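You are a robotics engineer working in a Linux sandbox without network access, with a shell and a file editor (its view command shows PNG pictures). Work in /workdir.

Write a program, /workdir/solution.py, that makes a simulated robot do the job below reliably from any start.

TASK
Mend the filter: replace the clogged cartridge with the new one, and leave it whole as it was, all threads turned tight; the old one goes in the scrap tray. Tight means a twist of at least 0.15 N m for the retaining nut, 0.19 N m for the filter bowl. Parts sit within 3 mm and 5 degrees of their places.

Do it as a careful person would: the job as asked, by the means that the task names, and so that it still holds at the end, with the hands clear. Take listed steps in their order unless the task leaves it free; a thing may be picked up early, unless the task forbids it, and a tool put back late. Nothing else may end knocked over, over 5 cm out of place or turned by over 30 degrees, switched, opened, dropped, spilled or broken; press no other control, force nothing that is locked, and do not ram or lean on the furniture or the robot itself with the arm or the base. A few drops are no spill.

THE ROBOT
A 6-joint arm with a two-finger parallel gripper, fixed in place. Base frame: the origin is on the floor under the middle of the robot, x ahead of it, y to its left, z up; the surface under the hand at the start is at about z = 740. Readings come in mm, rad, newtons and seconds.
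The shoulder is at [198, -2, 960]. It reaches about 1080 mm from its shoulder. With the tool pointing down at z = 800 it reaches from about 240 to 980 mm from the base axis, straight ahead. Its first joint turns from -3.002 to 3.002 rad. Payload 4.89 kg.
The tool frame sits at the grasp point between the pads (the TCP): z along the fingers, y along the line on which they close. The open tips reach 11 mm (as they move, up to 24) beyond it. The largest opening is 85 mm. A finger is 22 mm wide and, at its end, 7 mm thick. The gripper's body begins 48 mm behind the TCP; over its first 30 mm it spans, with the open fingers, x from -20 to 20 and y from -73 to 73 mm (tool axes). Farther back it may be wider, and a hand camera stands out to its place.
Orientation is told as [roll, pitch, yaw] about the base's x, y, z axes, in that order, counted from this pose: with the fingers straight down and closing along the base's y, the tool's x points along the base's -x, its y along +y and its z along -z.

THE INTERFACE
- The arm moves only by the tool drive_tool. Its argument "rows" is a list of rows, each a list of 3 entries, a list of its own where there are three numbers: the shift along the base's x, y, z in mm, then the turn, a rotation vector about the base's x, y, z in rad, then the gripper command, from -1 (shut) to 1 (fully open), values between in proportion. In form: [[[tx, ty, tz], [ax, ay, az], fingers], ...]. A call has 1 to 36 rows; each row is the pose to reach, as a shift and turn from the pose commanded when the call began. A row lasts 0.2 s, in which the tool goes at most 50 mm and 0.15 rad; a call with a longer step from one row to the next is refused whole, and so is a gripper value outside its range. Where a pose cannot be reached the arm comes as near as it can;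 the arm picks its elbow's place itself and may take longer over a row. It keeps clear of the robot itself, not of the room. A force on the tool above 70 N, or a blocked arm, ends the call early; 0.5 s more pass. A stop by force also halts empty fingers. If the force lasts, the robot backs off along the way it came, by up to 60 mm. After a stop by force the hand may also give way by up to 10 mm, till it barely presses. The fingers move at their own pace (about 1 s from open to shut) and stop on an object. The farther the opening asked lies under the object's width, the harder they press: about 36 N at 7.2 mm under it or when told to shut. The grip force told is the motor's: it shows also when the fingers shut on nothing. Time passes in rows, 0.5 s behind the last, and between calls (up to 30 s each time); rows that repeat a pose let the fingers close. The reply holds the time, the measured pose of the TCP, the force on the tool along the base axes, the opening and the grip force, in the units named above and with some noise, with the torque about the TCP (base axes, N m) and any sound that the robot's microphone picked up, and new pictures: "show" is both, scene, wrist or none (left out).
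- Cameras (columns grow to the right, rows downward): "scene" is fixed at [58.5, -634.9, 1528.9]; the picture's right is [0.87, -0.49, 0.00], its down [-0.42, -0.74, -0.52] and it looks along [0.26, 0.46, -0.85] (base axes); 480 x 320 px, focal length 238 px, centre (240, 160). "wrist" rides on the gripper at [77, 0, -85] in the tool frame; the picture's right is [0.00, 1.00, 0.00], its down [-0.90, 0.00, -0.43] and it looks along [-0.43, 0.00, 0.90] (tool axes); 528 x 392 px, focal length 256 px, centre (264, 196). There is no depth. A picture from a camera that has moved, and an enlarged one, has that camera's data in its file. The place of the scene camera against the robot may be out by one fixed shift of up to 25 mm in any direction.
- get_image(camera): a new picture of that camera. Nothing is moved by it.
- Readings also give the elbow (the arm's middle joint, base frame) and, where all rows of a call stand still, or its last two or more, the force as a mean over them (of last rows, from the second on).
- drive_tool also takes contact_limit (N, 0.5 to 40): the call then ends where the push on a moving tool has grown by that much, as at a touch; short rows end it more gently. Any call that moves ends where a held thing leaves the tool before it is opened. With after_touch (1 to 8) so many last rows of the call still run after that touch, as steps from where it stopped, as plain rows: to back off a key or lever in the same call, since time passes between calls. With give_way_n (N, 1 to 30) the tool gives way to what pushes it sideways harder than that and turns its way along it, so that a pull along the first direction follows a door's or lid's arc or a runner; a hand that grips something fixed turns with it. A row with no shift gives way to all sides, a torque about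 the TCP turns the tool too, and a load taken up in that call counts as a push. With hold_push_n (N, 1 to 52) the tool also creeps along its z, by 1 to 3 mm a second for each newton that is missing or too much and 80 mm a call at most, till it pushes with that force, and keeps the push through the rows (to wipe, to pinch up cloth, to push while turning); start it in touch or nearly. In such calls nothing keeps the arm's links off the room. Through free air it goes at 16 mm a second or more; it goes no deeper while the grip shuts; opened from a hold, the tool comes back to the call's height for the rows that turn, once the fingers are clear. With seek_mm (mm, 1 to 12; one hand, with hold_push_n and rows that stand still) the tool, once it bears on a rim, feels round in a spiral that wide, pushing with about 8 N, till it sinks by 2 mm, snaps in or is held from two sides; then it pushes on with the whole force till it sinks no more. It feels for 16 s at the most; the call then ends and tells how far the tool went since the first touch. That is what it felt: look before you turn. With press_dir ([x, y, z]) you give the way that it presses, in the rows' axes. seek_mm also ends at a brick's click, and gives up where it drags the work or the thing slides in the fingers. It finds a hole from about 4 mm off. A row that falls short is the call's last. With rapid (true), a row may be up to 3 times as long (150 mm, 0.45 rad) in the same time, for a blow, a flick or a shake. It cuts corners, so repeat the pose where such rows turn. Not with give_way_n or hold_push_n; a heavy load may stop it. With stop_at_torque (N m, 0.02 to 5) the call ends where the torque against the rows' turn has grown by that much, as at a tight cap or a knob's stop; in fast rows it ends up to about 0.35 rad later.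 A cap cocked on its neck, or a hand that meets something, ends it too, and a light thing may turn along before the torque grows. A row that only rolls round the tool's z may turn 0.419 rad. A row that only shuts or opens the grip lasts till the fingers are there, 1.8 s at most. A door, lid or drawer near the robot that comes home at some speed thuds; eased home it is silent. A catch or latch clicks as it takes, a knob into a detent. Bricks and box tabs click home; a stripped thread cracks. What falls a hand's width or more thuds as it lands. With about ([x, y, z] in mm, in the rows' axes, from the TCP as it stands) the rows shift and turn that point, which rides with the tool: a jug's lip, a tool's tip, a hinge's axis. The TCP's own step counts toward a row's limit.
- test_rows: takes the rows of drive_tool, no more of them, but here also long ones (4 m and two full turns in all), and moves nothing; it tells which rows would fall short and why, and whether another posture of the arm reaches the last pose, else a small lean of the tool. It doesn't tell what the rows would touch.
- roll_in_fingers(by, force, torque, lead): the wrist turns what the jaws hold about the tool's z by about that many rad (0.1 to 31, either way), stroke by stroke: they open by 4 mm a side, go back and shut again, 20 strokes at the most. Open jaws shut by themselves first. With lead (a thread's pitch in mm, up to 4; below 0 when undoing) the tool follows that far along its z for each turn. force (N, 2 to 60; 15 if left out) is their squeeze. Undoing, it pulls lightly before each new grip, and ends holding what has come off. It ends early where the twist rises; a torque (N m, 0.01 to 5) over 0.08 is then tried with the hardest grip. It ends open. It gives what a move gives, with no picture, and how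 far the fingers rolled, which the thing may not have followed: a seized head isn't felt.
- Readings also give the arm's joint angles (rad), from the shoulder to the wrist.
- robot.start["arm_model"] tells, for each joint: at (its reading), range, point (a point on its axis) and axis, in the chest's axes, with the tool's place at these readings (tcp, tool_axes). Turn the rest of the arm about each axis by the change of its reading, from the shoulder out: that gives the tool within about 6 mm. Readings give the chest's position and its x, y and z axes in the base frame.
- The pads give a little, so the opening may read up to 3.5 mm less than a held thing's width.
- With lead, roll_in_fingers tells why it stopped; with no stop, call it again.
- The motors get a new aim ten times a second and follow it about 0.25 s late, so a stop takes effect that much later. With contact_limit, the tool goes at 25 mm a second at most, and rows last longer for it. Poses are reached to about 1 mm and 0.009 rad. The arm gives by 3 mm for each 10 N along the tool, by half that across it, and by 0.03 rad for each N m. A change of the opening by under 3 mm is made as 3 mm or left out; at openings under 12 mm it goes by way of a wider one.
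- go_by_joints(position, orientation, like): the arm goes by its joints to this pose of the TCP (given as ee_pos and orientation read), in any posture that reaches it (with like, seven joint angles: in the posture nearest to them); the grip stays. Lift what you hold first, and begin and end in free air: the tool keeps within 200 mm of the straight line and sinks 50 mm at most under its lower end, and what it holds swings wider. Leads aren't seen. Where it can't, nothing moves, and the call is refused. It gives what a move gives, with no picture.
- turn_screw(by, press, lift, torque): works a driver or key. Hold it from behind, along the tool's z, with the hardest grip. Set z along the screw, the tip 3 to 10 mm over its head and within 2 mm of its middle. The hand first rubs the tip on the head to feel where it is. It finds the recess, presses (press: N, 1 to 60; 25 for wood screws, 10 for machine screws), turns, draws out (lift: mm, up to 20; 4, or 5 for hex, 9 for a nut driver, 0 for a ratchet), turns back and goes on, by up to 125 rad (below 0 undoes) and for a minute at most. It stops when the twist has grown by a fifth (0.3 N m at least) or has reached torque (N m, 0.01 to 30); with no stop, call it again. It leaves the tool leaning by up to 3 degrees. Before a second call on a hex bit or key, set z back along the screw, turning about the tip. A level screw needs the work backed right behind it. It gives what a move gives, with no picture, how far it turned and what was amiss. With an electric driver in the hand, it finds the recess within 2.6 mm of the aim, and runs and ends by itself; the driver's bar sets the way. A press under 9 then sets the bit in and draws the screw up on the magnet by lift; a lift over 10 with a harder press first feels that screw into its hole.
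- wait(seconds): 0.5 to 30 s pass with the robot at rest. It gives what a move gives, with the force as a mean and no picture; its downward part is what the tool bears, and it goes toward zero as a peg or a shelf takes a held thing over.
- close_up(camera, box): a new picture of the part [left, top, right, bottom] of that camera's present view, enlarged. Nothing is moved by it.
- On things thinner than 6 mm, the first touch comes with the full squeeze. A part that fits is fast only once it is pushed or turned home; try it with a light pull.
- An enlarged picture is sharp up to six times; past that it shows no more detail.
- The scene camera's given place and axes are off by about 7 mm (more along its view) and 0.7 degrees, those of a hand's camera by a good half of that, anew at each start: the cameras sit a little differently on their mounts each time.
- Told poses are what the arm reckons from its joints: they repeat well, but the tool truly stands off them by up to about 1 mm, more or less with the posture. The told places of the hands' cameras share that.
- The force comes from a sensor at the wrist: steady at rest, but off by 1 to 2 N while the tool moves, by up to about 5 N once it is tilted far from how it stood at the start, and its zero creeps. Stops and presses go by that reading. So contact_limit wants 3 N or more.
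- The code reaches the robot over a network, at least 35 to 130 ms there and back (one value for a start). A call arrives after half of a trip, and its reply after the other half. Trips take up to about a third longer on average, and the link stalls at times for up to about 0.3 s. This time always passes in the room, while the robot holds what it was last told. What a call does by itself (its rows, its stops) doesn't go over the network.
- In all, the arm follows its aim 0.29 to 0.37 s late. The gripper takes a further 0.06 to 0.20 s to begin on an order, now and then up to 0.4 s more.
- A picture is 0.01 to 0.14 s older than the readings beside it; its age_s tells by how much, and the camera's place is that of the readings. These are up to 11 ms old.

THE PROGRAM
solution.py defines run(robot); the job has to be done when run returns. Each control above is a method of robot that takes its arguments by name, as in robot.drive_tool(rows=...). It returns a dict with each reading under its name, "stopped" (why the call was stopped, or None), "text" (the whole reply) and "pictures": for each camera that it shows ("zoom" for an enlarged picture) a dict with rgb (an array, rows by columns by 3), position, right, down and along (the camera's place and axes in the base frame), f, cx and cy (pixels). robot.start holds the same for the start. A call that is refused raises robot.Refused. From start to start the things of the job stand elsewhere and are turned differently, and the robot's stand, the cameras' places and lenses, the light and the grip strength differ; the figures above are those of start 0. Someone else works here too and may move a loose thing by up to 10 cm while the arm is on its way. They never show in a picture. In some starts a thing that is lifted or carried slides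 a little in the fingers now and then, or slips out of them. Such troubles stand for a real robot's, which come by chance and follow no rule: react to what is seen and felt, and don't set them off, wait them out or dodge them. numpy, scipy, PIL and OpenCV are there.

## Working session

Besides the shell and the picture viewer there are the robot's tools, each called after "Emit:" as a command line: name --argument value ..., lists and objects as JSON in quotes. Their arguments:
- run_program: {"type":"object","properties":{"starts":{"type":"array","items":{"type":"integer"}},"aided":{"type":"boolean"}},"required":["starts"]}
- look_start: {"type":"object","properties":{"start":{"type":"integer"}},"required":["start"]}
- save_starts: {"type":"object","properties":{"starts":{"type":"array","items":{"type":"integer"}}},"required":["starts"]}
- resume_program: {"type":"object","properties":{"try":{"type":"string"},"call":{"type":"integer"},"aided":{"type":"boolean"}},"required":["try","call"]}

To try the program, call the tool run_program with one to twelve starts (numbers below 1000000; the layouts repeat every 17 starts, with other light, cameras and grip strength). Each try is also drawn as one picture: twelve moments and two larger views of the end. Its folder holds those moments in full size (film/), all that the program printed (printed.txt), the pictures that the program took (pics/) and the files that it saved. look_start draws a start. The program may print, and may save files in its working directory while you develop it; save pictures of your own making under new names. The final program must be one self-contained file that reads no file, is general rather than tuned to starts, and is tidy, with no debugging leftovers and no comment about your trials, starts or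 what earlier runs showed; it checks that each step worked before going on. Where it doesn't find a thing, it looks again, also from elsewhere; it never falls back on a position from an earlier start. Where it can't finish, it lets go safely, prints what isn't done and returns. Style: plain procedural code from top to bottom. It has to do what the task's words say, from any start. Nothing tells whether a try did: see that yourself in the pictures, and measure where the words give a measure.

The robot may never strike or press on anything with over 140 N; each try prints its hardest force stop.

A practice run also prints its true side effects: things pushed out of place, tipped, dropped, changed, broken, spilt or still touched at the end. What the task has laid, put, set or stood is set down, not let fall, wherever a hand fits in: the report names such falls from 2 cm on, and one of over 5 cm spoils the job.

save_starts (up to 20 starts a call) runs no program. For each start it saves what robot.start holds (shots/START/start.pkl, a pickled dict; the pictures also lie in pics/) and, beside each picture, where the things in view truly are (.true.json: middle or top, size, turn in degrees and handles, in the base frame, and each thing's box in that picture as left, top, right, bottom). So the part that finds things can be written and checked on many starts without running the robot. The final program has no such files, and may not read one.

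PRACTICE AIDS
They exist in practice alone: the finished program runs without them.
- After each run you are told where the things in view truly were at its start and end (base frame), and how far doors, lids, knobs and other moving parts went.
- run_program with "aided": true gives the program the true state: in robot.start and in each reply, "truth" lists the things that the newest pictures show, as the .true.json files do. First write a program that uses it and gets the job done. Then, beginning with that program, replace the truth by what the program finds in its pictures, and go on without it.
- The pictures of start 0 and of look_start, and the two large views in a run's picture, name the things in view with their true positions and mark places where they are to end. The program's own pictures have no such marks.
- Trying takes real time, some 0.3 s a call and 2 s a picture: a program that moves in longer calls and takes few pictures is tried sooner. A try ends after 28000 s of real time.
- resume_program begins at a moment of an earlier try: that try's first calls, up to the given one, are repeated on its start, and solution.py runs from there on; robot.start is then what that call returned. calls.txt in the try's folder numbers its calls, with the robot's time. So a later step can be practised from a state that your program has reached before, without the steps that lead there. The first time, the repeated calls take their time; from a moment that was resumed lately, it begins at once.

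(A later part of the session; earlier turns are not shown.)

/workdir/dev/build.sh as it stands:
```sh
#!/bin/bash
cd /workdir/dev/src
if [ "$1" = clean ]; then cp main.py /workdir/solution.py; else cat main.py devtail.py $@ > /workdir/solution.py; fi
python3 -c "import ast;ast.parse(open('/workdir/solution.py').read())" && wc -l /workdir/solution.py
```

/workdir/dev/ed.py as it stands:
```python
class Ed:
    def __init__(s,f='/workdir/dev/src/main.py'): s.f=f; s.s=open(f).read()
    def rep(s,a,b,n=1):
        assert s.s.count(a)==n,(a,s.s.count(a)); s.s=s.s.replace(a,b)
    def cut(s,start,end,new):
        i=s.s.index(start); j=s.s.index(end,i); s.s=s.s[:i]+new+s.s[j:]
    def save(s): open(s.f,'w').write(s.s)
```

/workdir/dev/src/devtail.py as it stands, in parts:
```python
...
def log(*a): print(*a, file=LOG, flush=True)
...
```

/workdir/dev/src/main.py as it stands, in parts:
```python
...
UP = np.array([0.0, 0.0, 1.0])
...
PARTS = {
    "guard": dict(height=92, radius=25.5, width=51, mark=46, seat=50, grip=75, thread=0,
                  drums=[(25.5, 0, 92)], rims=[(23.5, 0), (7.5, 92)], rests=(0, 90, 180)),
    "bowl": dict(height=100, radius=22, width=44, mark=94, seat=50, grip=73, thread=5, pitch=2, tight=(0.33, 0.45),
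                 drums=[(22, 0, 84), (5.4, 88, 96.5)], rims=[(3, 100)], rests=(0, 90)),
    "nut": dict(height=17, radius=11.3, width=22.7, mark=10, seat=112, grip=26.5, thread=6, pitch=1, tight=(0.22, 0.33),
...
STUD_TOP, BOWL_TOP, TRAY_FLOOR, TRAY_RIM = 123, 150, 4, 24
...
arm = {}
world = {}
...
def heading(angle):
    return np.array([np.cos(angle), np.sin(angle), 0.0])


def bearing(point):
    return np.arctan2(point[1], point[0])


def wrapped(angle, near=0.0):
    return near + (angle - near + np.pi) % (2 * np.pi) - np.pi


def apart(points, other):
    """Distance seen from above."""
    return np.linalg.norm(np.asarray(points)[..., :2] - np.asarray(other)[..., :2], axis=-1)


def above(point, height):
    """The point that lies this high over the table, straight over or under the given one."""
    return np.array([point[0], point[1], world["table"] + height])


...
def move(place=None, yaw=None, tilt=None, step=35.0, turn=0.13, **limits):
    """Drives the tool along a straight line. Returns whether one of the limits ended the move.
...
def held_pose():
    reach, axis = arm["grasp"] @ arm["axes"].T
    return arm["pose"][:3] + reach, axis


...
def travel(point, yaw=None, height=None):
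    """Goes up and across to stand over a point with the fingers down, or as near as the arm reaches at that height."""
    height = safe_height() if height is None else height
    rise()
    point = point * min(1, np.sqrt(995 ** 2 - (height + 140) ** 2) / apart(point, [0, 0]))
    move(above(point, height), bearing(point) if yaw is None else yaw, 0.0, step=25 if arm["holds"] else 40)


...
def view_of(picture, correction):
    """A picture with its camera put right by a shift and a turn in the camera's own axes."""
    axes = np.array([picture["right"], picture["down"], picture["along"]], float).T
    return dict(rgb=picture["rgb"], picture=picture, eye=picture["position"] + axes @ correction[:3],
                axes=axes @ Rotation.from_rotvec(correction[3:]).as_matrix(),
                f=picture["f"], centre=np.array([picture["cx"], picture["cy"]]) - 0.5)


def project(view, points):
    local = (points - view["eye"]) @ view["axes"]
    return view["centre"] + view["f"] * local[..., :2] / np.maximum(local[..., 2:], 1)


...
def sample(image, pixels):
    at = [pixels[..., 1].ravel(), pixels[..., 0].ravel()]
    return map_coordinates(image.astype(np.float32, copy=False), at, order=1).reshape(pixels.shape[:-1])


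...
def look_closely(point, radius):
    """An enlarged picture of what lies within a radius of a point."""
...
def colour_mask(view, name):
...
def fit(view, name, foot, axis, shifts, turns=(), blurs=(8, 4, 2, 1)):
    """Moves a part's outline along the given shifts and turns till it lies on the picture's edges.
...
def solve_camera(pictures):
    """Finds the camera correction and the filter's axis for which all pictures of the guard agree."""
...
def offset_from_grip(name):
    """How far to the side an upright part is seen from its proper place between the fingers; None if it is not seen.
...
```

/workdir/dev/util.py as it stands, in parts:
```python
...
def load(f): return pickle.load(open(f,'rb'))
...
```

Emit:
run_program --starts '[100,101,102,103,104,105,106,107,108,109,110,111]' --aided false

```text
start 100: the program ran to its end; ended at 1174 s after 462 calls; force stops 0; side effects: none; picture: runs/028_start100/film.png
truly, at the start (base frame, mm): cartridge middle [190.0, -738.0, 757.0], turned -51.0 degrees; filter bowl middle [420.0, -650.0, 840.0], turned 180.0 degrees; bowl guard middle [420.0, -650.0, 836.0], turned 180.0 degrees; clogged cartridge middle [420.0, -650.0, 824.0], turned 180.0 degrees; scrap tray top [238.0, -574.0, 744.0], turned 111.0 degrees; scrap tray middle [238.0, -574.0, 752.0], turned 111.0 degrees
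truly, at the end (base frame, mm): cartridge middle [420.0, -650.0, 824.0], turned -33.0 degrees; retaining nut middle [420.0, -650.0, 860.0], turned 82.0 degrees; filter bowl middle [420.0, -650.0, 840.0], turned 131.0 degrees; bowl guard middle [420.0, -650.0, 836.0], turned 180.0 degrees; clogged cartridge middle [239.0, -575.0, 761.0], turned -133.0 degrees; scrap tray top [238.0, -574.0, 744.0], turned 111.0 degrees; leaflet middle [523.0, -879.0, 873.0], turned 167.0 degrees; scrap tray middle [238.0, -574.0, 752.0], turned 111.0 degrees
The filter has its new cartridge and is whole and tight; the old one is in the tray.

start 101: the program ran to its end; ended at 1177 s after 482 calls; force stops 0; side effects: none; picture: runs/028_start101/film.png
truly, at the start (base frame, mm): cartridge middle [342.0, -791.0, 757.0], turned -145.0 degrees; filter bowl middle [520.0, -750.0, 840.0], turned 180.0 degrees; bowl guard middle [520.0, -750.0, 836.0], turned 180.0 degrees; clogged cartridge middle [520.0, -750.0, 824.0], turned 180.0 degrees; scrap tray top [265.0, -663.0, 744.0], turned -123.0 degrees; scrap tray middle [265.0, -663.0, 752.0], turned -123.0 degrees
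truly, at the end (base frame, mm): cartridge middle [520.0, -750.0, 824.0], turned -134.0 degrees; retaining nut middle [520.0, -750.0, 860.0], turned 81.0 degrees; filter bowl middle [520.0, -750.0, 840.0], turned 134.0 degrees; bowl guard middle [520.0, -750.0, 836.0], turned -179.0 degrees; clogged cartridge middle [265.0, -664.0, 761.0], turned 167.0 degrees; scrap tray top [265.0, -663.0, 744.0], turned -123.0 degrees; leaflet middle [535.0, -1033.0, 873.0], turned 177.0 degrees; scrap tray middle [265.0, -663.0, 752.0], turned -123.0 degrees
Trying again: the nut has shifted in the fingers.
The filter has its new cartridge and is whole and tight; the old one is in the tray.

start 102: the program ran to its end; ended at 1183 s after 465 calls; force stops 0; side effects: none; picture: runs/028_start102/film.png
truly, at the start (base frame, mm): cartridge middle [485.0, -663.0, 757.0], turned 47.0 degrees; filter bowl middle [620.0, -650.0, 840.0], turned 180.0 degrees; bowl guard middle [620.0, -650.0, 836.0], turned 180.0 degrees; scrap tray top [333.0, -592.0, 744.0], turned 154.0 degrees; scrap tray middle [333.0, -592.0, 752.0], turned 154.0 degrees
truly, at the end (base frame, mm): retaining nut middle [620.0, -650.0, 860.0], turned 90.0 degrees; filter bowl middle [620.0, -650.0, 840.0], turned 132.0 degrees; bowl guard middle [620.0, -650.0, 836.0], turned -180.0 degrees; scrap tray top [333.0, -592.0, 744.0], turned 154.0 degrees; leaflet middle [571.0, -900.0, 873.0], turned -172.0 degrees; scrap tray middle [333.0, -592.0, 752.0], turned 154.0 degrees
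The filter has its new cartridge and is whole and tight; the old one is in the tray.

start 103: the program ran to its end; ended at 1174 s after 463 calls; force stops 0; side effects: none; picture: runs/028_start103/film.png
truly, at the start (base frame, mm): cartridge middle [257.0, -619.0, 757.0], turned 70.0 degrees; filter bowl middle [470.0, -700.0, 840.0], turned 180.0 degrees; bowl guard middle [470.0, -700.0, 836.0], turned 180.0 degrees; clogged cartridge middle [470.0, -700.0, 824.0], turned 180.0 degrees; scrap tray top [264.0, -734.0, 744.0], turned -178.0 degrees
truly, at the end (base frame, mm): cartridge middle [470.0, -700.0, 824.0], turned 80.0 degrees; retaining nut middle [470.0, -700.0, 860.0], turned 82.0 degrees; filter bowl middle [470.0, -700.0, 840.0], turned 131.0 degrees; bowl guard middle [470.0, -700.0, 836.0], turned -179.0 degrees; clogged cartridge middle [264.0, -735.0, 761.0], turned 166.0 degrees; scrap tray top [264.0, -734.0, 744.0], turned -178.0 degrees; scrap tray middle [264.0, -734.0, 752.0], turned -178.0 degrees; leaflet middle [402.0, -1014.0, 873.0], turned -180.0 degrees
The filter has its new cartridge and is whole and tight; the old one is in the tray.

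start 104: the program ran to its end; ended at 1166 s after 464 calls; force stops 0; side effects: none; picture: runs/028_start104/film.png
truly, at the start (base frame, mm): cartridge middle [389.0, -553.0, 757.0], turned 143.0 degrees; bowl guard middle [470.0, -700.0, 836.0], turned 180.0 degrees; scrap tray top [223.0, -675.0, 744.0], turned -147.0 degrees; solenoid valve middle [-450.0, -745.0, 770.0], turned -172.0 degrees
truly, at the end (base frame, mm): cartridge middle [470.0, -700.0, 824.0], turned -129.0 degrees; retaining nut middle [470.0, -700.0, 860.0], turned 83.0 degrees; filter bowl middle [470.0, -700.0, 840.0], turned 133.0 degrees; bowl guard middle [470.0, -700.0, 836.0], turned -180.0 degrees; clogged cartridge middle [224.0, -675.0, 761.0], turned 164.0 degrees; scrap tray top [223.0, -675.0, 744.0], turned -147.0 degrees; leaflet middle [399.0, -995.0, 873.0], turned 178.0 degrees; scrap tray middle [223.0, -675.0, 752.0], turned -147.0 degrees
The filter has its new cartridge and is whole and tight; the old one is in the tray.

start 105: the program ran to its end; ended at 1128 s after 464 calls; force stops 0; side effects: none; picture: runs/028_start105/film.png
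truly, at the start (base frame, mm): cartridge middle [438.0, -584.0, 757.0], turned 170.0 degrees; filter bowl middle [620.0, -650.0, 840.0], turned 180.0 degrees; bowl guard middle [620.0, -650.0, 836.0], turned 180.0 degrees; clogged cartridge middle [620.0, -650.0, 824.0], turned 180.0 degrees; scrap tray top [405.0, -698.0, 744.0], turned 162.0 degrees
truly, at the end (base frame, mm): retaining nut middle [620.0, -650.0, 860.0], turned 72.0 degrees; filter bowl middle [620.0, -650.0, 840.0], turned 131.0 degrees; bowl guard middle [620.0, -650.0, 836.0], turned -180.0 degrees; clogged cartridge middle [407.0, -700.0, 761.0], turned 143.0 degrees; scrap tray top [405.0, -698.0, 744.0], turned 162.0 degrees; leaflet middle [626.0, -892.0, 873.0], turned 177.0 degrees; scrap tray middle [405.0, -698.0, 752.0], turned 162.0 degrees
The filter has its new cartridge and is whole and tight; the old one is in the tray.

start 106: the program ran to its end; ended at 1332 s after 534 calls; force stops 0; side effects: none; picture: runs/028_start106/film.png
truly, at the start (base frame, mm): cartridge middle [351.0, -665.0, 757.0], turned -132.0 degrees; filter bowl middle [520.0, -700.0, 840.0], turned 180.0 degrees; bowl guard middle [520.0, -700.0, 836.0], turned 180.0 degrees; scrap tray top [223.0, -602.0, 744.0], turned 54.0 degrees; scrap tray middle [223.0, -602.0, 752.0], turned 54.0 degrees
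truly, at the end (base frame, mm): cartridge middle [520.0, -700.0, 824.0], turned -100.0 degrees; retaining nut middle [520.0, -700.0, 860.0], turned 78.0 degrees; filter bowl middle [520.0, -700.0, 840.0], turned 129.0 degrees; bowl guard middle [520.0, -700.0, 836.0], turned -178.0 degrees; clogged cartridge middle [223.0, -602.0, 761.0], turned 163.0 degrees; scrap tray top [223.0, -602.0, 744.0], turned 54.0 degrees; leaflet middle [484.0, -898.0, 873.0], turned -178.0 degrees; scrap tray middle [223.0, -602.0, 752.0], turned 54.0 degrees
Trying again: the baffle slipped out of the fingers.
Trying again: the guard did not go onto the filter.
The filter has its new cartridge and is whole and tight; the old one is in the tray.

start 107: the program ran to its end; ended at 1195 s after 476 calls; force stops 0; side effects: none; picture: runs/028_start107/film.png
truly, at the start (base frame, mm): cartridge middle [536.0, 321.0, 757.0], turned 111.0 degrees; filter bowl middle [600.0, 470.0, 840.0], turned -90.0 degrees; bowl guard middle [600.0, 470.0, 836.0], turned -90.0 degrees; scrap tray top [614.0, 193.0, 744.0], turned 64.0 degrees
truly, at the end (base frame, mm): cartridge middle [600.0, 470.0, 824.0], turned 88.0 degrees; retaining nut middle [600.0, 470.0, 860.0], turned 154.0 degrees; filter bowl middle [600.0, 470.0, 840.0], turned -139.0 degrees; bowl guard middle [600.0, 470.0, 836.0], turned -90.0 degrees; clogged cartridge middle [615.0, 193.0, 761.0], turned -123.0 degrees; scrap tray top [614.0, 193.0, 744.0], turned 64.0 degrees; leaflet middle [889.0, 502.0, 873.0], turned -86.0 degrees; scrap tray middle [614.0, 193.0, 752.0], turned 64.0 degrees
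Trying again: the new cartridge is no longer where it was.
The filter has its new cartridge and is whole and tight; the old one is in the tray.

start 108: the program ran to its end; ended at 1150 s after 465 calls; force stops 0; side effects: none; picture: runs/028_start108/film.png
truly, at the start (base frame, mm): cartridge middle [480.0, 388.0, 757.0], turned -19.0 degrees; bowl guard middle [600.0, 570.0, 836.0], turned -90.0 degrees; scrap tray top [618.0, 234.0, 744.0], turned 17.0 degrees; scrap tray middle [618.0, 234.0, 752.0], turned 17.0 degrees; solenoid valve middle [645.0, -350.0, 770.0], turned -82.0 degrees
truly, at the end (base frame, mm): retaining nut middle [600.0, 570.0, 860.0], turned 169.0 degrees; filter bowl middle [600.0, 570.0, 840.0], turned -139.0 degrees; bowl guard middle [600.0, 570.0, 836.0], turned -90.0 degrees; clogged cartridge middle [618.0, 236.0, 761.0], turned -56.0 degrees; scrap tray top [618.0, 234.0, 744.0], turned 17.0 degrees; leaflet middle [845.0, 633.0, 873.0], turned -103.0 degrees; scrap tray middle [618.0, 234.0, 752.0], turned 17.0 degrees
The filter has its new cartridge and is whole and tight; the old one is in the tray.

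start 109: the program ran to its end; ended at 1261 s after 518 calls; force stops 0; side effects: none; picture: runs/028_start109/film.png
truly, at the start (base frame, mm): cartridge middle [414.0, -685.0, 757.0], turned 143.0 degrees; filter bowl middle [520.0, -650.0, 840.0], turned 180.0 degrees; bowl guard middle [520.0, -650.0, 836.0], turned 180.0 degrees; scrap tray top [276.0, -503.0, 744.0], turned -175.0 degrees; scrap tray middle [276.0, -503.0, 752.0], turned -175.0 degrees
truly, at the end (base frame, mm): cartridge middle [520.0, -650.0, 824.0], turned 96.0 degrees; retaining nut middle [520.0, -650.0, 860.0], turned 82.0 degrees; filter bowl middle [520.0, -650.0, 840.0], turned 132.0 degrees; bowl guard middle [520.0, -650.0, 836.0], turned -174.0 degrees; clogged cartridge middle [276.0, -504.0, 761.0], turned 166.0 degrees; scrap tray top [276.0, -503.0, 744.0], turned -175.0 degrees; leaflet middle [585.0, -922.0, 873.0], turned 171.0 degrees; scrap tray middle [276.0, -503.0, 752.0], turned -175.0 degrees
Trying again: the new cartridge slipped out of the fingers.
Trying again: the guard has shifted in the fingers.
Trying again: the guard has shifted in the fingers.
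The filter has its new cartridge and is whole and tight; the old one is in the tray.

start 110: the program ran to its end; ended at 1160 s after 481 calls; force stops 0; side effects: none; picture: runs/028_start110/film.png
truly, at the start (base frame, mm): cartridge middle [380.0, -724.0, 757.0], turned -69.0 degrees; filter bowl middle [570.0, -650.0, 840.0], turned 180.0 degrees; bowl guard middle [570.0, -650.0, 836.0], turned 180.0 degrees; scrap tray top [403.0, -577.0, 744.0], turned -63.0 degrees; scrap tray middle [403.0, -577.0, 752.0], turned -63.0 degrees
truly, at the end (base frame, mm): retaining nut middle [570.0, -650.0, 860.0], turned 83.0 degrees; filter bowl middle [570.0, -650.0, 840.0], turned 131.0 degrees; bowl guard middle [570.0, -650.0, 836.0], turned -179.0 degrees; scrap tray top [403.0, -577.0, 744.0], turned -63.0 degrees; leaflet middle [514.0, -895.0, 873.0], turned -178.0 degrees; scrap tray middle [403.0, -577.0, 752.0], turned -63.0 degrees
Trying again: the guard has shifted in the fingers.
The filter has its new cartridge and is whole and tight; the old one is in the tray.

start 111: the program ran to its end; ended at 1126 s after 464 calls; force stops 0; side effects: none; picture: runs/028_start111/film.png
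truly, at the start (base frame, mm): cartridge middle [602.0, 162.0, 757.0], turned -29.0 degrees; filter bowl middle [600.0, 470.0, 840.0], turned -90.0 degrees; bowl guard middle [600.0, 470.0, 836.0], turned -90.0 degrees; clogged cartridge middle [600.0, 470.0, 824.0], turned -90.0 degrees; scrap tray top [522.0, 331.0, 744.0], turned -35.0 degrees; scrap tray middle [522.0, 331.0, 752.0], turned -35.0 degrees
truly, at the end (base frame, mm): cartridge middle [600.0, 470.0, 824.0], turned -6.0 degrees; retaining nut middle [600.0, 470.0, 860.0], turned 174.0 degrees; filter bowl middle [600.0, 470.0, 840.0], turned -138.0 degrees; bowl guard middle [600.0, 470.0, 836.0], turned -89.0 degrees; clogged cartridge middle [524.0, 332.0, 761.0], turned -96.0 degrees; scrap tray top [522.0, 331.0, 744.0], turned -35.0 degrees; leaflet middle [791.0, 564.0, 873.0], turned -88.0 degrees; scrap tray middle [522.0, 331.0, 752.0], turned -35.0 degrees
The filter has its new cartridge and is whole and tight; the old one is in the tray.
```

View /workdir/runs/028_start109/film.png

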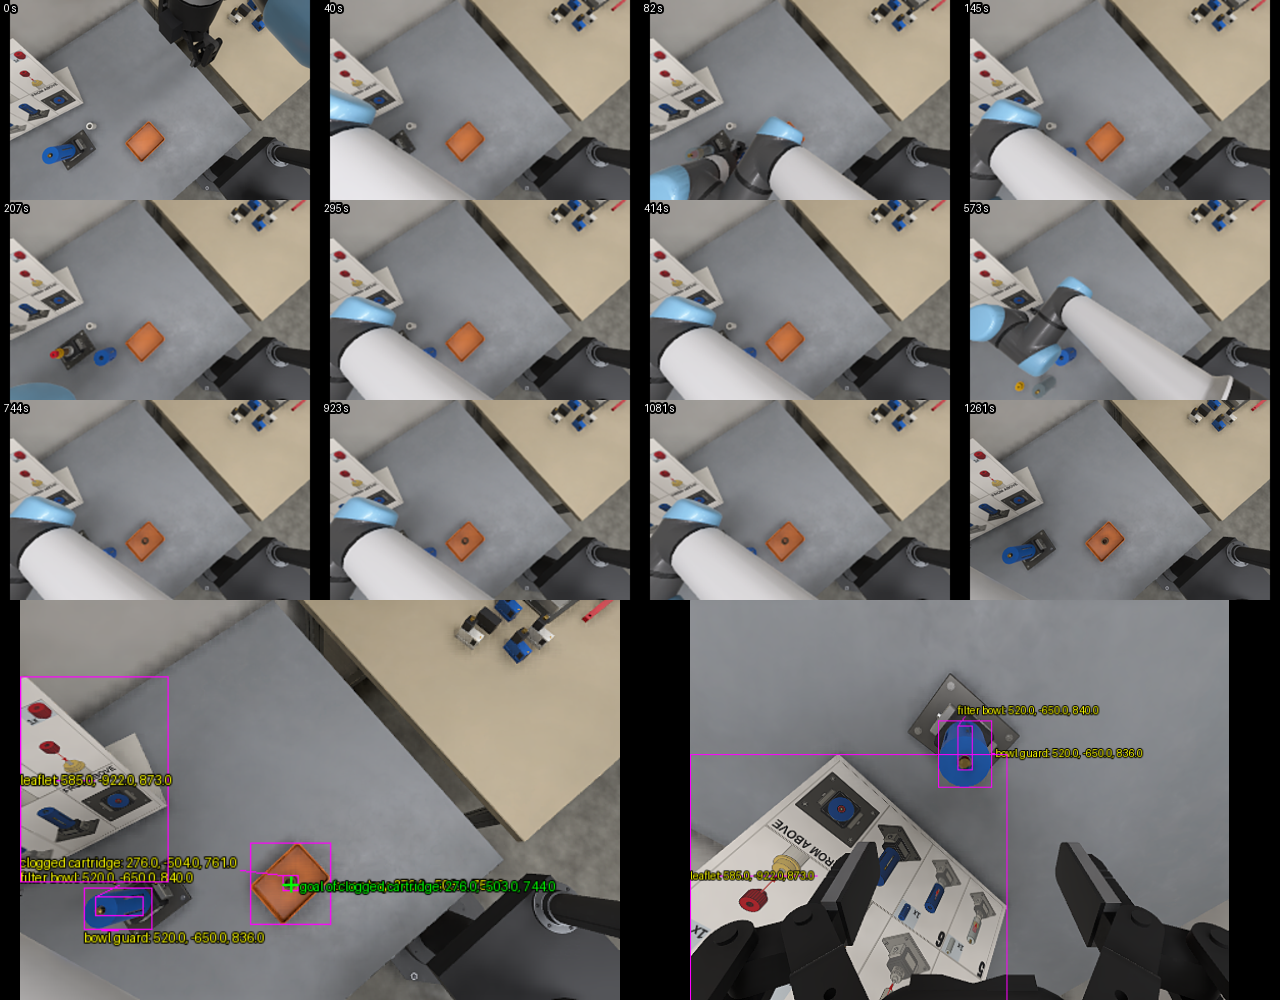

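```bash
cd /workdir; ls runs/028_start109 runs/028_start109/film; ls runs/028_start109/pics | tail -8; sed -n 60,70p runs/028_start109/calls.txt | cut -c1-400
```

```text
runs/028_start109:
calls.txt
film
film.png
pics
printed.txt
solution.py

runs/028_start109/film:
00_0s.png
01_40s.png
02_82s.png
03_145s.png
04_207s.png
05_295s.png
06_414s.png
07_573s.png
08_744s.png
09_923s.png
10_1081s.png
11_1261s.png
548_zoom.json
548_zoom.png
552_zoom.json
552_zoom.png
558_zoom.json
558_zoom.png
575_zoom.json
575_zoom.png
60 122.3 s drive_tool
61 127.6 s drive_tool
62 128.9 s drive_tool
63 130.2 s drive_tool
64 131.7 s drive_tool
65 137.0 s drive_tool
66 138.7 s drive_tool
67 144.0 s drive_tool
68 145.3 s drive_tool
69 146.7 s drive_tool
70 148.3 s drive_tool
```

```bash
cd /workdir; f=$(ls shots/*/pics/*scene.true.json | head -1); python3 -c "
import json,sys
d=json.load(open('$f'))
for t in (d if isinstance(d,list) else d.get('things',d)): print(t)" | cut -c1-300; ls runs/028_start109/pics | head -40 | tr '\n' ' '; grep -h "sound\|hear" runs/026_start2*/log.txt | grep -o "\[.[A-Za-z][^]]*\]" | sort | uniq -c | sort -rn | head
```

```text
{'name': 'cartridge', 'centre': [485.0, -663.0, 757.0], 'size': [27.0, 27.0, 34.0], 'yaw': 47.0, 'tilt': 0, 'foot_top_z': [740.0, 774.0], 'box': [357, 234, 371, 245]}
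{'name': 'filter bowl', 'centre': [620.0, -650.0, 840.0], 'size': [44.0, 44.0, 100.0], 'yaw': 180.0, 'tilt': 0, 'foot_top_z': [790.0, 890.0], 'box': [394, 199, 418, 213]}
{'name': 'bowl guard', 'centre': [620.0, -650.0, 836.0], 'size': [51.0, 51.0, 92.0], 'yaw': 180.0, 'tilt': 0, 'foot_top_z': [790.0, 882.0], 'box': [388, 193, 425, 220]}
{'name': 'scrap tray', 'top': [333.0, -592.0, 744.0], 'size': [124.0, 94.0], 'yaw': 154.0}
{'name': 'scrap tray', 'centre': [333.0, -592.0, 752.0], 'size': [130.0, 100.0, 25.0], 'yaw': 154.0, 'tilt': 0, 'foot_top_z': [740.0, 765.0], 'box': [288, 226, 337, 262]}
000_scene.json 000_scene.png 000_wrist.json 000_wrist.png 005_wrist.json 005_wrist.png 007_wrist.json 007_wrist.png 010_wrist.json 010_wrist.png 012_wrist.json 012_wrist.png 015_wrist.json 015_wrist.png 017_zoom.json 017_zoom.png 019_zoom.json 019_zoom.png 022_zoom.json 022_zoom.png 024_zoom.json 024_zoom.png 027_zoom.json 027_zoom.png 029_zoom.json 029_zoom.png 039_wrist.json 039_wrist.png 040_zoom.json 040_zoom.png 042_zoom.json 042_zoom.png 060_wrist.json 060_wrist.png 061_zoom.json 061_zoom.png 064_zoom.json 064_zoom.png 123_wrist.json 123_wrist.png      10 ['heard: thud']
      5 ['heard: pop']
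      4 ['heard: snap']
      1 ['heard: thud, thud']
```

```bash
cd /workdir; python3 - <<'E'
from PIL import Image
import glob
z=sorted(glob.glob('runs/028_start109/pics/*zoom.png'))
sel=z[:6]+z[-6:]
W=Image.new('RGB',(4*396,3*294))
for i,f in enumerate(sel): W.paste(Image.open(f).resize((396,294)),((i%4)*396,(i//4)*294))
W.save('/tmp/m.png'); print(sel)
E
```

```text
['runs/028_start109/pics/017_zoom.png', 'runs/028_start109/pics/019_zoom.png', 'runs/028_start109/pics/022_zoom.png', 'runs/028_start109/pics/024_zoom.png', 'runs/028_start109/pics/027_zoom.png', 'runs/028_start109/pics/029_zoom.png', 'runs/028_start109/pics/533_zoom.png', 'runs/028_start109/pics/539_zoom.png', 'runs/028_start109/pics/548_zoom.png', 'runs/028_start109/pics/552_zoom.png', 'runs/028_start109/pics/558_zoom.png', 'runs/028_start109/pics/575_zoom.png']
```

View /tmp/m.png

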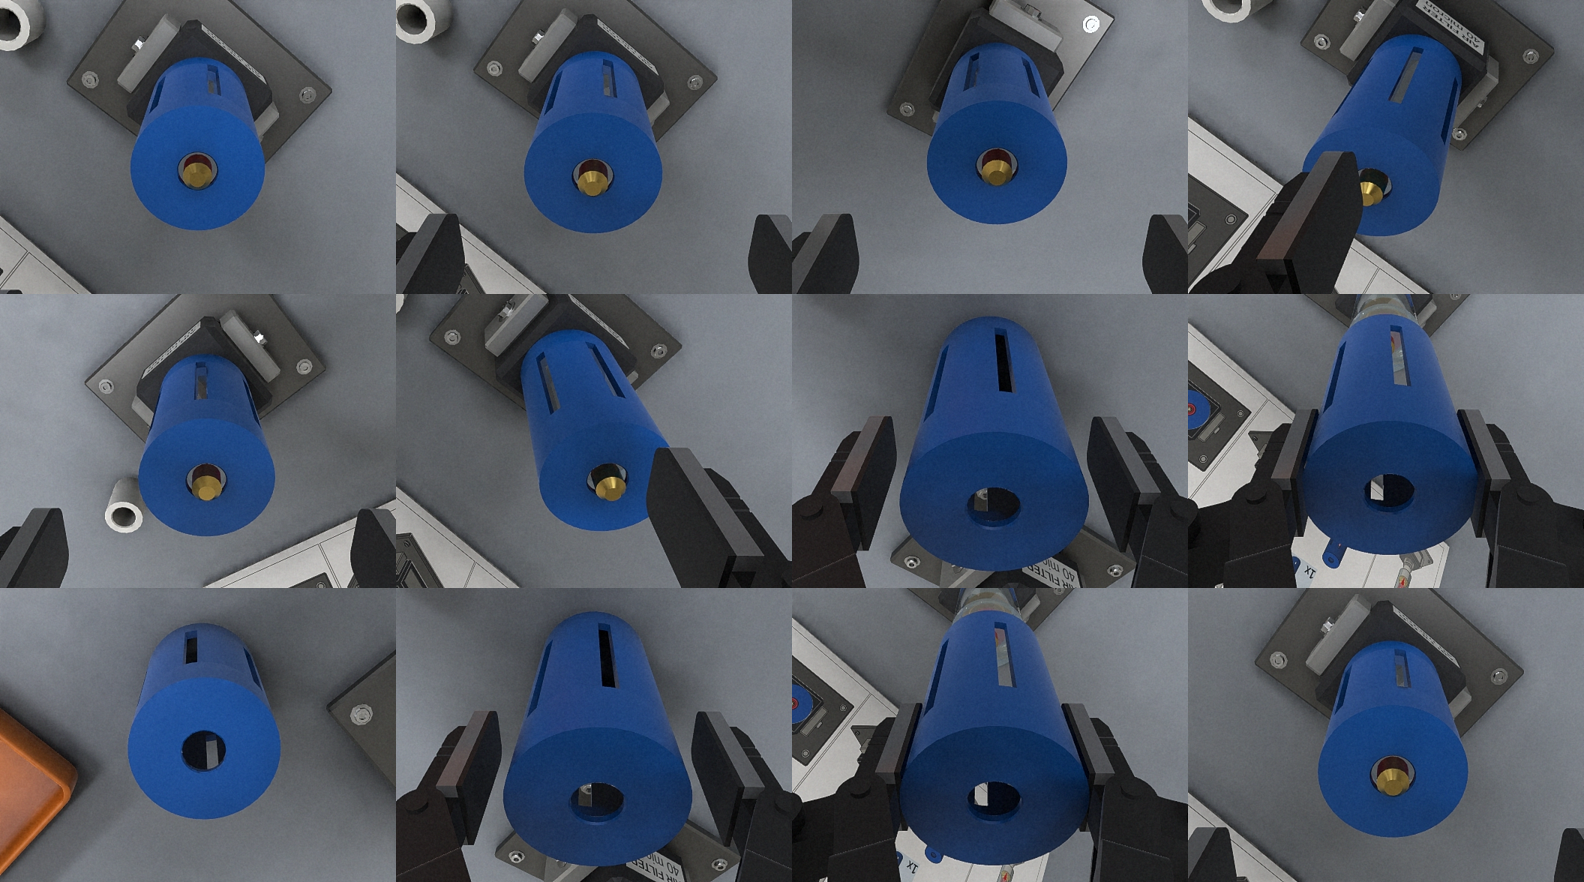

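```bash
cd /workdir/dev; cat util.py | head -30; cat > t_win.py <<'E'
import sys,glob,pickle,numpy as np
sys.path.insert(0,'src')
from main import *
import main
from PIL import Image
rows=[];ims=[]
def phase(view,foot):
    angles = bearing(view["eye"] - foot) + np.linspace(-0.8, 0.8, 80)
    wall = np.array([[foot + 25.5*heading(a) + z*UP for a in angles] for z in np.arange(22,52,2.)])
    g=1-sample(colour_mask(view,"guard"),project(view,wall)).mean(0)
    s=g@np.exp(6j*angles)
    return np.angle(s),abs(s),g.sum()
for run in sorted(glob.glob('../runs/026_*'))+sorted(glob.glob('../runs/025_*')):
    for f in sorted(glob.glob(run+'/p0*.pkl')):
        d=pickle.load(open(f,'rb'))
        if d['pic']['f']<300: continue
        t=[t for t in d['truth'] or [] if t['name']=='bowl guard' and t['tilt']<3]
        if not t: continue
        t=t[0]; world.update(d['world'])
        c=np.array(t['centre'],float); p=np.array(d['r']['ee_pos'])
        if apart(c,p)>6 or 'filter' not in world: continue
        view=view_of(d['pic'],world['correction'])
        sh,foot,_=fit(view,'guard',c-46*UP,UP,np.eye(3)[:2],blurs=(8,4,2,1))
        ph,m,tot=phase(view,foot)
        print(f[8:-4],d['holds'],'dz',round(p[2]-c[2]+46),'z',round(c[2]),'yaw',t['yaw'],'share',round(sh,2),'err',round(np.degrees(wrapped(ph-6*np.radians(t['yaw']),np.pi))/6,1),round(m,1),round(tot,1))
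        if len(ims)<12 and (d['holds'] or len(ims)%3==0):
            angles = bearing(view["eye"] - foot) + np.linspace(-1.1, 1.1, 112)
            wall = np.array([[foot + 25.5*heading(a) + z*UP for a in angles] for z in np.arange(92,0,-.5)])
            ims.append(np.dstack([sample(view['rgb'][...,k],project(view,wall)) for k in range(3)]).astype(np.uint8))
Image.fromarray(np.hstack(ims)).save('/tmp/m.png')
E
python3 t_win.py | awk 'NR<=70'
```

```text
import pickle, numpy as np, cv2
from PIL import Image
np.set_printoptions(precision=2,suppress=True,linewidth=170)
def load(f): return pickle.load(open(f,'rb'))
def sheet(ims,out='/tmp/m.png',cols=4,scale=0.8):
    ims=[np.dstack([i]*3) if i.ndim==2 else i for i in ims]
    ims=[np.pad(i[:392,:528],((0,max(0,392-i.shape[0])),(0,max(0,528-i.shape[1])),(0,0))) for i in ims]
    while len(ims)%cols: ims.append(ims[0]*0)
    M=np.vstack([np.hstack(ims[r:r+cols]) for r in range(0,len(ims),cols)])
    Image.fromarray(M).resize((int(M.shape[1]*scale),int(M.shape[0]*scale)),Image.LANCZOS).save(out)
def draw(E,view,part,foot,axis,im=None,col=(0,255,0)):
    im=view['rgb'].copy() if im is None else im
    for u,v in E.project(view,E.outline(part,foot,axis,view['eye'])[0]):
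        if abs(u)<5000 and abs(v)<5000: cv2.circle(im,(int(round(u)),int(round(v))),1,col,-1)
    return im
026_start21/p0012 None dz 190 z 836 yaw 180.0 share 0.61 err 55.8 4.8 5.0
026_start21/p0014 None dz 135 z 836 yaw 180.0 share 0.55 err 55.8 6.0 6.2
026_start21/p0016 None dz 135 z 836 yaw 180.0 share 0.55 err 12.3 2.5 2.5
026_start21/p0020 None dz 135 z 836 yaw 180.0 share 0.42 err 53.9 3.4 3.5
026_start21/p0032 None dz 145 z 836 yaw 180.0 share 0.93 err 55.8 5.3 5.5
026_start21/p0113 None dz 196 z 786 yaw 153.0 share 0.79 err 37.3 9.2 24.8
026_start21/p0539 None dz 196 z 786 yaw 153.0 share 0.92 err 56.3 3.0 6.6
026_start21/p0542 None dz 75 z 786 yaw 153.0 share 0.94 err 53.1 5.1 5.3
026_start21/p0595 None dz 195 z 786 yaw 30.0 share 0.82 err 37.2 4.4 22.5
026_start21/p0598 None dz 75 z 786 yaw 30.0 share 0.82 err 53.1 4.7 4.8
026_start21/p0604 guard dz 74 z 956 yaw 26.0 share 0.76 err 53.4 8.3 8.9
026_start21/p0621 None dz 145 z 836 yaw 26.0 share 0.83 err 53.8 2.8 3.0
026_start24/p0013 None dz 197 z 836 yaw 180.0 share 0.85 err 56.5 0.2 0.2
026_start24/p0015 None dz 142 z 836 yaw 180.0 share 0.93 err 55.9 3.2 3.3
026_start24/p0017 None dz 142 z 836 yaw 180.0 share 0.92 err 57.8 3.7 3.8
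026_start24/p0021 None dz 142 z 836 yaw 180.0 share 0.81 err 4.0 10.7 17.8
026_start24/p0033 None dz 146 z 836 yaw 180.0 share 0.9 err 55.7 1.8 1.8
026_start24/p0047 None dz 196 z 786 yaw 179.0 share 0.8 err 31.8 7.3 13.0
026_start24/p0496 None dz 196 z 786 yaw 179.0 share 0.81 err 32.3 7.5 12.8
026_start24/p0499 None dz 75 z 786 yaw 179.0 share 0.81 err 55.9 3.5 3.7
026_start24/p0515 None dz 75 z 786 yaw -178.0 share 0.84 err 55.1 3.9 4.2
026_start24/p0521 guard dz 76 z 955 yaw -177.0 share 0.77 err 54.9 6.3 11.3
026_start24/p0538 None dz 146 z 836 yaw -177.0 share 0.93 err 55.5 3.0 3.1
026_start25/p0012 None dz 198 z 836 yaw 180.0 share 0.88 err 53.3 0.3 0.3
026_start25/p0014 None dz 143 z 836 yaw 180.0 share 0.92 err 55.8 2.7 2.9
026_start25/p0016 None dz 143 z 836 yaw 180.0 share 0.89 err 52.8 0.1 0.3
026_start25/p0020 None dz 143 z 836 yaw 180.0 share 0.85 err 1.8 9.9 14.8
026_start25/p0032 None dz 146 z 836 yaw 180.0 share 0.96 err 55.4 2.0 2.0
026_start25/p0492 None dz 196 z 786 yaw -177.0 share 0.83 err 38.2 5.4 9.6
026_start25/p0495 None dz 76 z 786 yaw -177.0 share 0.82 err 55.5 3.2 3.3
026_start25/p0511 None dz 75 z 786 yaw -176.0 share 0.79 err 55.9 3.6 3.6
026_start25/p0517 guard dz 76 z 956 yaw -180.0 share 0.8 err 54.3 8.7 10.4
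026_start25/p0534 None dz 147 z 836 yaw -180.0 share 0.96 err 55.8 1.8 1.8
026_start26/p0012 None dz 194 z 836 yaw -90.0 share 0.9 err 30.0 0.0 0.0
026_start26/p0014 None dz 139 z 836 yaw -90.0 share 0.74 err 57.1 1.1 1.1
026_start26/p0016 None dz 139 z 836 yaw -90.0 share 0.71 err 55.8 2.0 2.3
026_start26/p0020 None dz 139 z 836 yaw -90.0 share 0.72 err 51.5 1.9 2.0
026_start26/p0032 None dz 147 z 836 yaw -90.0 share 0.96 err 56.3 1.7 1.8
026_start26/p0046 None dz 197 z 786 yaw -82.0 share 0.83 err 54.2 1.6 3.9
026_start26/p0553 None dz 197 z 786 yaw -82.0 share 0.84 err 54.4 1.6 3.7
026_start26/p0556 None dz 76 z 786 yaw -82.0 share 0.84 err 55.3 4.1 4.2
026_start29/p0013 None dz 199 z 836 yaw -90.0 share 0.89 err 54.6 1.7 1.8
026_start29/p0015 None dz 144 z 836 yaw -90.0 share 0.92 err 56.3 5.1 5.3
026_start29/p0017 None dz 144 z 836 yaw -90.0 share 0.88 err 50.2 0.1 0.1
026_start29/p0021 None dz 144 z 836 yaw -90.0 share 0.89 err 2.9 10.0 14.5
026_start29/p0033 None dz 146 z 836 yaw -90.0 share 0.94 err 55.3 4.3 4.4
026_start29/p0047 None dz 197 z 786 yaw -91.0 share 0.81 err 29.1 4.5 10.7
026_start29/p0270 None dz 192 z 786 yaw -91.0 share 0.85 err 4.7 9.1 16.6
026_start29/p0273 None dz 75 z 786 yaw -91.0 share 0.82 err 55.7 4.8 4.9
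026_start30/p0013 None dz 200 z 836 yaw -90.0 share 0.9 err 49.9 1.5 1.5
026_start30/p0015 None dz 145 z 836 yaw -90.0 share 0.83 err 53.1 2.6 2.8
026_start30/p0017 None dz 145 z 836 yaw -90.0 share 0.7 err 53.4 1.0 1.1
026_start30/p0021 None dz 146 z 836 yaw -90.0 share 0.88 err 7.4 8.5 12.6
026_start30/p0033 None dz 147 z 836 yaw -90.0 share 0.96 err 53.6 3.1 3.4
026_start30/p0043 None dz 145 z 837 yaw -89.0 share 0.97 err 53.3 2.9 3.2
026_start30/p0057 None dz 197 z 786 yaw -90.0 share 0.8 err 5.3 13.1 26.9
026_start30/p0465 None dz 197 z 786 yaw -90.0 share 0.83 err 37.3 2.3 6.4
026_start30/p0468 None dz 77 z 786 yaw -90.0 share 0.8 err 56.8 3.8 3.8
026_start30/p0474 guard dz 76 z 956 yaw -89.0 share 0.83 err 55.0 6.9 7.4
026_start30/p0491 None dz 147 z 836 yaw -89.0 share 0.96 err 53.6 3.3 3.6
025_start21/p0012 None dz 190 z 836 yaw 180.0 share 0.61 err 55.8 4.8 5.0
025_start21/p0014 None dz 136 z 836 yaw 180.0 share 0.58 err 55.7 5.6 5.8
025_start21/p0016 None dz 136 z 836 yaw 180.0 share 0.55 err 12.0 2.3 2.3
025_start21/p0020 None dz 136 z 836 yaw 180.0 share 0.4 err 55.0 3.5 3.8
025_start21/p0032 None dz 146 z 836 yaw 180.0 share 0.92 err 55.8 5.4 5.6
025_start24/p0013 None dz 198 z 836 yaw 180.0 share 0.85 err 53.0 0.0 0.0
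025_start24/p0015 None dz 142 z 836 yaw 180.0 share 0.92 err 55.8 3.3 3.4
025_start24/p0017 None dz 143 z 836 yaw 180.0 share 0.93 err 57.9 3.7 3.8
025_start24/p0021 None dz 142 z 836 yaw 180.0 share 0.84 err 4.9 10.6 18.7
025_start24/p0033 None dz 146 z 836 yaw 180.0 share 0.93 err 55.3 2.2 2.3
```

View /tmp/m.png

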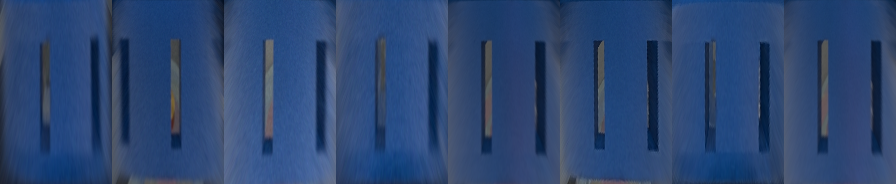

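```bash
cd /workdir/dev; python3 - <<'E'
s=open('t_win.py').read()
i=s.index('def phase'); j=s.index('for run in')
s=s[:i]+'''from scipy.ndimage import median_filter
def phase(view,foot):
    angles = bearing(view["eye"] - foot) + np.radians(np.arange(-50, 51))
    pixels = project(view, np.array([[foot + 25.5*heading(a) + z*UP for a in angles] for z in range(32,64,2)]))
    wall = np.log(np.transpose([sample(view["rgb"][..., c], pixels).mean(0) for c in range(3)]) + 10)
    g = np.linalg.norm(wall - median_filter(wall, (35, 1), mode="mirror"), axis=1) > 0.15
    s=g@np.exp(6j*angles)
    return np.angle(s),abs(s),g.sum()
'''+s[j:]
s=s.replace("sorted(glob.glob('../runs/025_*'))","sorted(glob.glob('../runs/025_*'))+sorted(glob.glob('../runs/01[89]_*'))+sorted(glob.glob('../runs/02[012]_*'))")
s=s.replace("        view=view_of","        if p[2]-c[2]+46>150 or (p[2]-c[2]+46>100 and int(f[-8:-4])<25): continue\n        view=view_of")
s=s.replace("        print(f[8","        rows.append((bool(d['holds']),p[2]-c[2]+46<100,np.degrees(wrapped(ph-6*np.radians(t['yaw'])))/6,m,tot))\n        if 0: print(f[8")
s+='''
R=np.array(rows,float)
for h,n in((1,1),(0,1),(0,0)):
    r=R[(R[:,0]==h)&(R[:,1]==n)]; print(h,n,len(r),'err pct',np.percentile(r[:,2],[0,10,50,90,100]).round(1),'m',np.percentile(r[:,3],[0,10,50,100]).round(1),'m/tot',np.percentile(r[:,3]/r[:,4],[0,10,50]).round(2))
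'''
open('t_win.py','w').write(s)
E
python3 t_win.py
```

```text
1 1 17 err pct [-9.1 -7.1 -5.6 -4.3 -3.7] m [16.3 18.2 24.3 27.8] m/tot [0.75 0.75 0.82]
0 1 22 err pct [-8.5 -7.  -5.7 -4.6 -4. ] m [14.7 17.  23.2 27.3] m/tot [0.75 0.79 0.83]
0 0 44 err pct [-8.4 -7.4 -6.1 -4.7 -4.1] m [13.8 17.3 22.8 27.9] m/tot [0.85 0.87 0.91]
```

```bash
cd /workdir/dev; python3 - <<'E'
from ed import Ed
e=Ed()
e.rep('import distance_transform_edt, map_coordinates','import distance_transform_edt, map_coordinates, median_filter')
e.rep('STUD_TOP, BOWL_TOP, TRAY_FLOOR, TRAY_RIM = 123, 150, 4, 24\n','STUD_TOP, BOWL_TOP, TRAY_FLOOR, TRAY_RIM = 123, 150, 4, 24\nGUARD_WINDOWS = 6\n')
e.rep('''def touch_guard(force):''','''def window_phase(view, foot):
    """The bearing of the upright guard's windows times their number, which is the same for each of them."""
    foot = fit(view, "guard", foot, UP, np.eye(3)[:2], blurs=(16, 8, 4, 2, 1))[1]
    angles = bearing(view["eye"] - foot) + np.radians(np.arange(-50, 51))
    ring = foot + PARTS["guard"]["radius"] * np.array([heading(angle) for angle in angles])
    pixels = project(view, ring + np.arange(32, 64, 2)[:, None, None] * UP)
    wall = np.log(np.transpose([sample(view["rgb"][..., c], pixels).mean(0) for c in range(3)]) + 10)
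    gaps = np.linalg.norm(wall - median_filter(wall, (35, 1), mode="mirror"), axis=1) > 0.15
    return np.angle(gaps @ np.exp(1j * GUARD_WINDOWS * angles))


def touch_guard(force):''')
e.rep('''    world["table"] += touch_guard(4)
    solve_camera(pictures)
''','''    world["table"] += touch_guard(4)
    solve_camera(pictures)
    world["windows"] = window_phase(view_of(pictures[1], world["correction"]), above(world["filter"], guard["seat"]))
''')
e.rep('''def put_on(name):''','''def line_up_windows():
    """Turns the held guard so that its windows face as they did at first."""
    foot = held_pose()[0]
    phase = window_phase(look_closely(foot + 60 * UP, 52), foot)
    move(yaw=arm["pose"][3] + wrapped(world["windows"] - phase) / GUARD_WINDOWS)


def put_on(name):''')
e.rep('''    travel(world["filter"])
    offset = offset_from_grip(name)
    if offset is None or np.linalg.norm(offset) > 3:''','''    travel(world["filter"])
    if name == "guard":
        line_up_windows()
    offset = offset_from_grip(name)
    if offset is None or np.linalg.norm(offset) > 3:''')
e.save()
E
sed -i 's/^for _n in .fit guard_sightings/for _n in '"'"'window_phase fit guard_sightings/' src/devtail.py; ./build.sh; awk 'length>130 {print FILENAME": "FNR": "length}' src/main.py
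```

```text
1298 /workdir/solution.py
src/main.py: 534: 139
src/main.py: 685: 131
```

Emit:
run_program --starts '[109,106,101,110]' --aided true

```text
start 109: the program ran to its end; ended at 1144 s after 468 calls; force stops 0; side effects: none; picture: runs/029_start109/film.png
truly, at the start (base frame, mm): cartridge middle [414.0, -685.0, 757.0], turned 143.0 degrees; filter bowl middle [520.0, -650.0, 840.0], turned 180.0 degrees; bowl guard middle [520.0, -650.0, 836.0], turned 180.0 degrees; scrap tray top [276.0, -503.0, 744.0], turned -175.0 degrees; scrap tray middle [276.0, -503.0, 752.0], turned -175.0 degrees
truly, at the end (base frame, mm): cartridge middle [520.0, -650.0, 824.0], turned 93.0 degrees; retaining nut middle [520.0, -650.0, 860.0], turned 83.0 degrees; filter bowl middle [520.0, -650.0, 840.0], turned 131.0 degrees; bowl guard middle [520.0, -650.0, 836.0], turned 179.0 degrees; clogged cartridge middle [277.0, -503.0, 761.0], turned 163.0 degrees; scrap tray top [276.0, -503.0, 744.0], turned -175.0 degrees; leaflet middle [585.0, -922.0, 873.0], turned 171.0 degrees; scrap tray middle [276.0, -503.0, 752.0], turned -175.0 degrees
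The filter has its new cartridge and is whole and tight; the old one is in the tray.
calls 468 cpu 29

start 106: the program ran to its end; ended at 1182 s after 464 calls; force stops 0; side effects: none; picture: runs/029_start106/film.png
truly, at the start (base frame, mm): cartridge middle [351.0, -665.0, 757.0], turned -132.0 degrees; filter bowl middle [520.0, -700.0, 840.0], turned 180.0 degrees; bowl guard middle [520.0, -700.0, 836.0], turned 180.0 degrees; scrap tray top [223.0, -602.0, 744.0], turned 54.0 degrees; scrap tray middle [223.0, -602.0, 752.0], turned 54.0 degrees
truly, at the end (base frame, mm): cartridge middle [520.0, -700.0, 824.0], turned -100.0 degrees; retaining nut middle [520.0, -700.0, 860.0], turned 77.0 degrees; filter bowl middle [520.0, -700.0, 840.0], turned 131.0 degrees; bowl guard middle [520.0, -700.0, 836.0], turned -178.0 degrees; clogged cartridge middle [223.0, -603.0, 761.0], turned 163.0 degrees; scrap tray top [223.0, -602.0, 744.0], turned 54.0 degrees; leaflet middle [484.0, -898.0, 873.0], turned -178.0 degrees; scrap tray middle [223.0, -602.0, 752.0], turned 54.0 degrees
The filter has its new cartridge and is whole and tight; the old one is in the tray.
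calls 464 cpu 26

start 101: the program ran to its end; ended at 1204 s after 485 calls; force stops 0; side effects: none; picture: runs/029_start101/film.png
truly, at the start (base frame, mm): cartridge middle [342.0, -791.0, 757.0], turned -145.0 degrees; filter bowl middle [520.0, -750.0, 840.0], turned 180.0 degrees; bowl guard middle [520.0, -750.0, 836.0], turned 180.0 degrees; clogged cartridge middle [520.0, -750.0, 824.0], turned 180.0 degrees; scrap tray top [265.0, -663.0, 744.0], turned -123.0 degrees; scrap tray middle [265.0, -663.0, 752.0], turned -123.0 degrees
truly, at the end (base frame, mm): cartridge middle [520.0, -750.0, 824.0], turned -133.0 degrees; retaining nut middle [520.0, -750.0, 860.0], turned 81.0 degrees; filter bowl middle [520.0, -750.0, 840.0], turned 136.0 degrees; bowl guard middle [520.0, -750.0, 836.0], turned -179.0 degrees; clogged cartridge middle [266.0, -664.0, 761.0], turned 167.0 degrees; scrap tray top [265.0, -663.0, 744.0], turned -123.0 degrees; leaflet middle [535.0, -1033.0, 873.0], turned 177.0 degrees; scrap tray middle [265.0, -663.0, 752.0], turned -123.0 degrees
Trying again: the bowl has shifted in the fingers.
The filter has its new cartridge and is whole and tight; the old one is in the tray.
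calls 485 cpu 32

start 110: the program ran to its end; ended at 1118 s after 465 calls; force stops 0; side effects: none; picture: runs/029_start110/film.png
truly, at the start (base frame, mm): cartridge middle [380.0, -724.0, 757.0], turned -69.0 degrees; filter bowl middle [570.0, -650.0, 840.0], turned 180.0 degrees; bowl guard middle [570.0, -650.0, 836.0], turned 180.0 degrees; scrap tray top [403.0, -577.0, 744.0], turned -63.0 degrees; scrap tray middle [403.0, -577.0, 752.0], turned -63.0 degrees
truly, at the end (base frame, mm): retaining nut middle [570.0, -650.0, 860.0], turned 88.0 degrees; filter bowl middle [570.0, -650.0, 840.0], turned 132.0 degrees; bowl guard middle [570.0, -650.0, 836.0], turned 177.0 degrees; scrap tray top [403.0, -577.0, 744.0], turned -63.0 degrees; leaflet middle [514.0, -895.0, 873.0], turned -178.0 degrees; scrap tray middle [403.0, -577.0, 752.0], turned -63.0 degrees
The filter has its new cartridge and is whole and tight; the old one is in the tray.
calls 465 cpu 26
```

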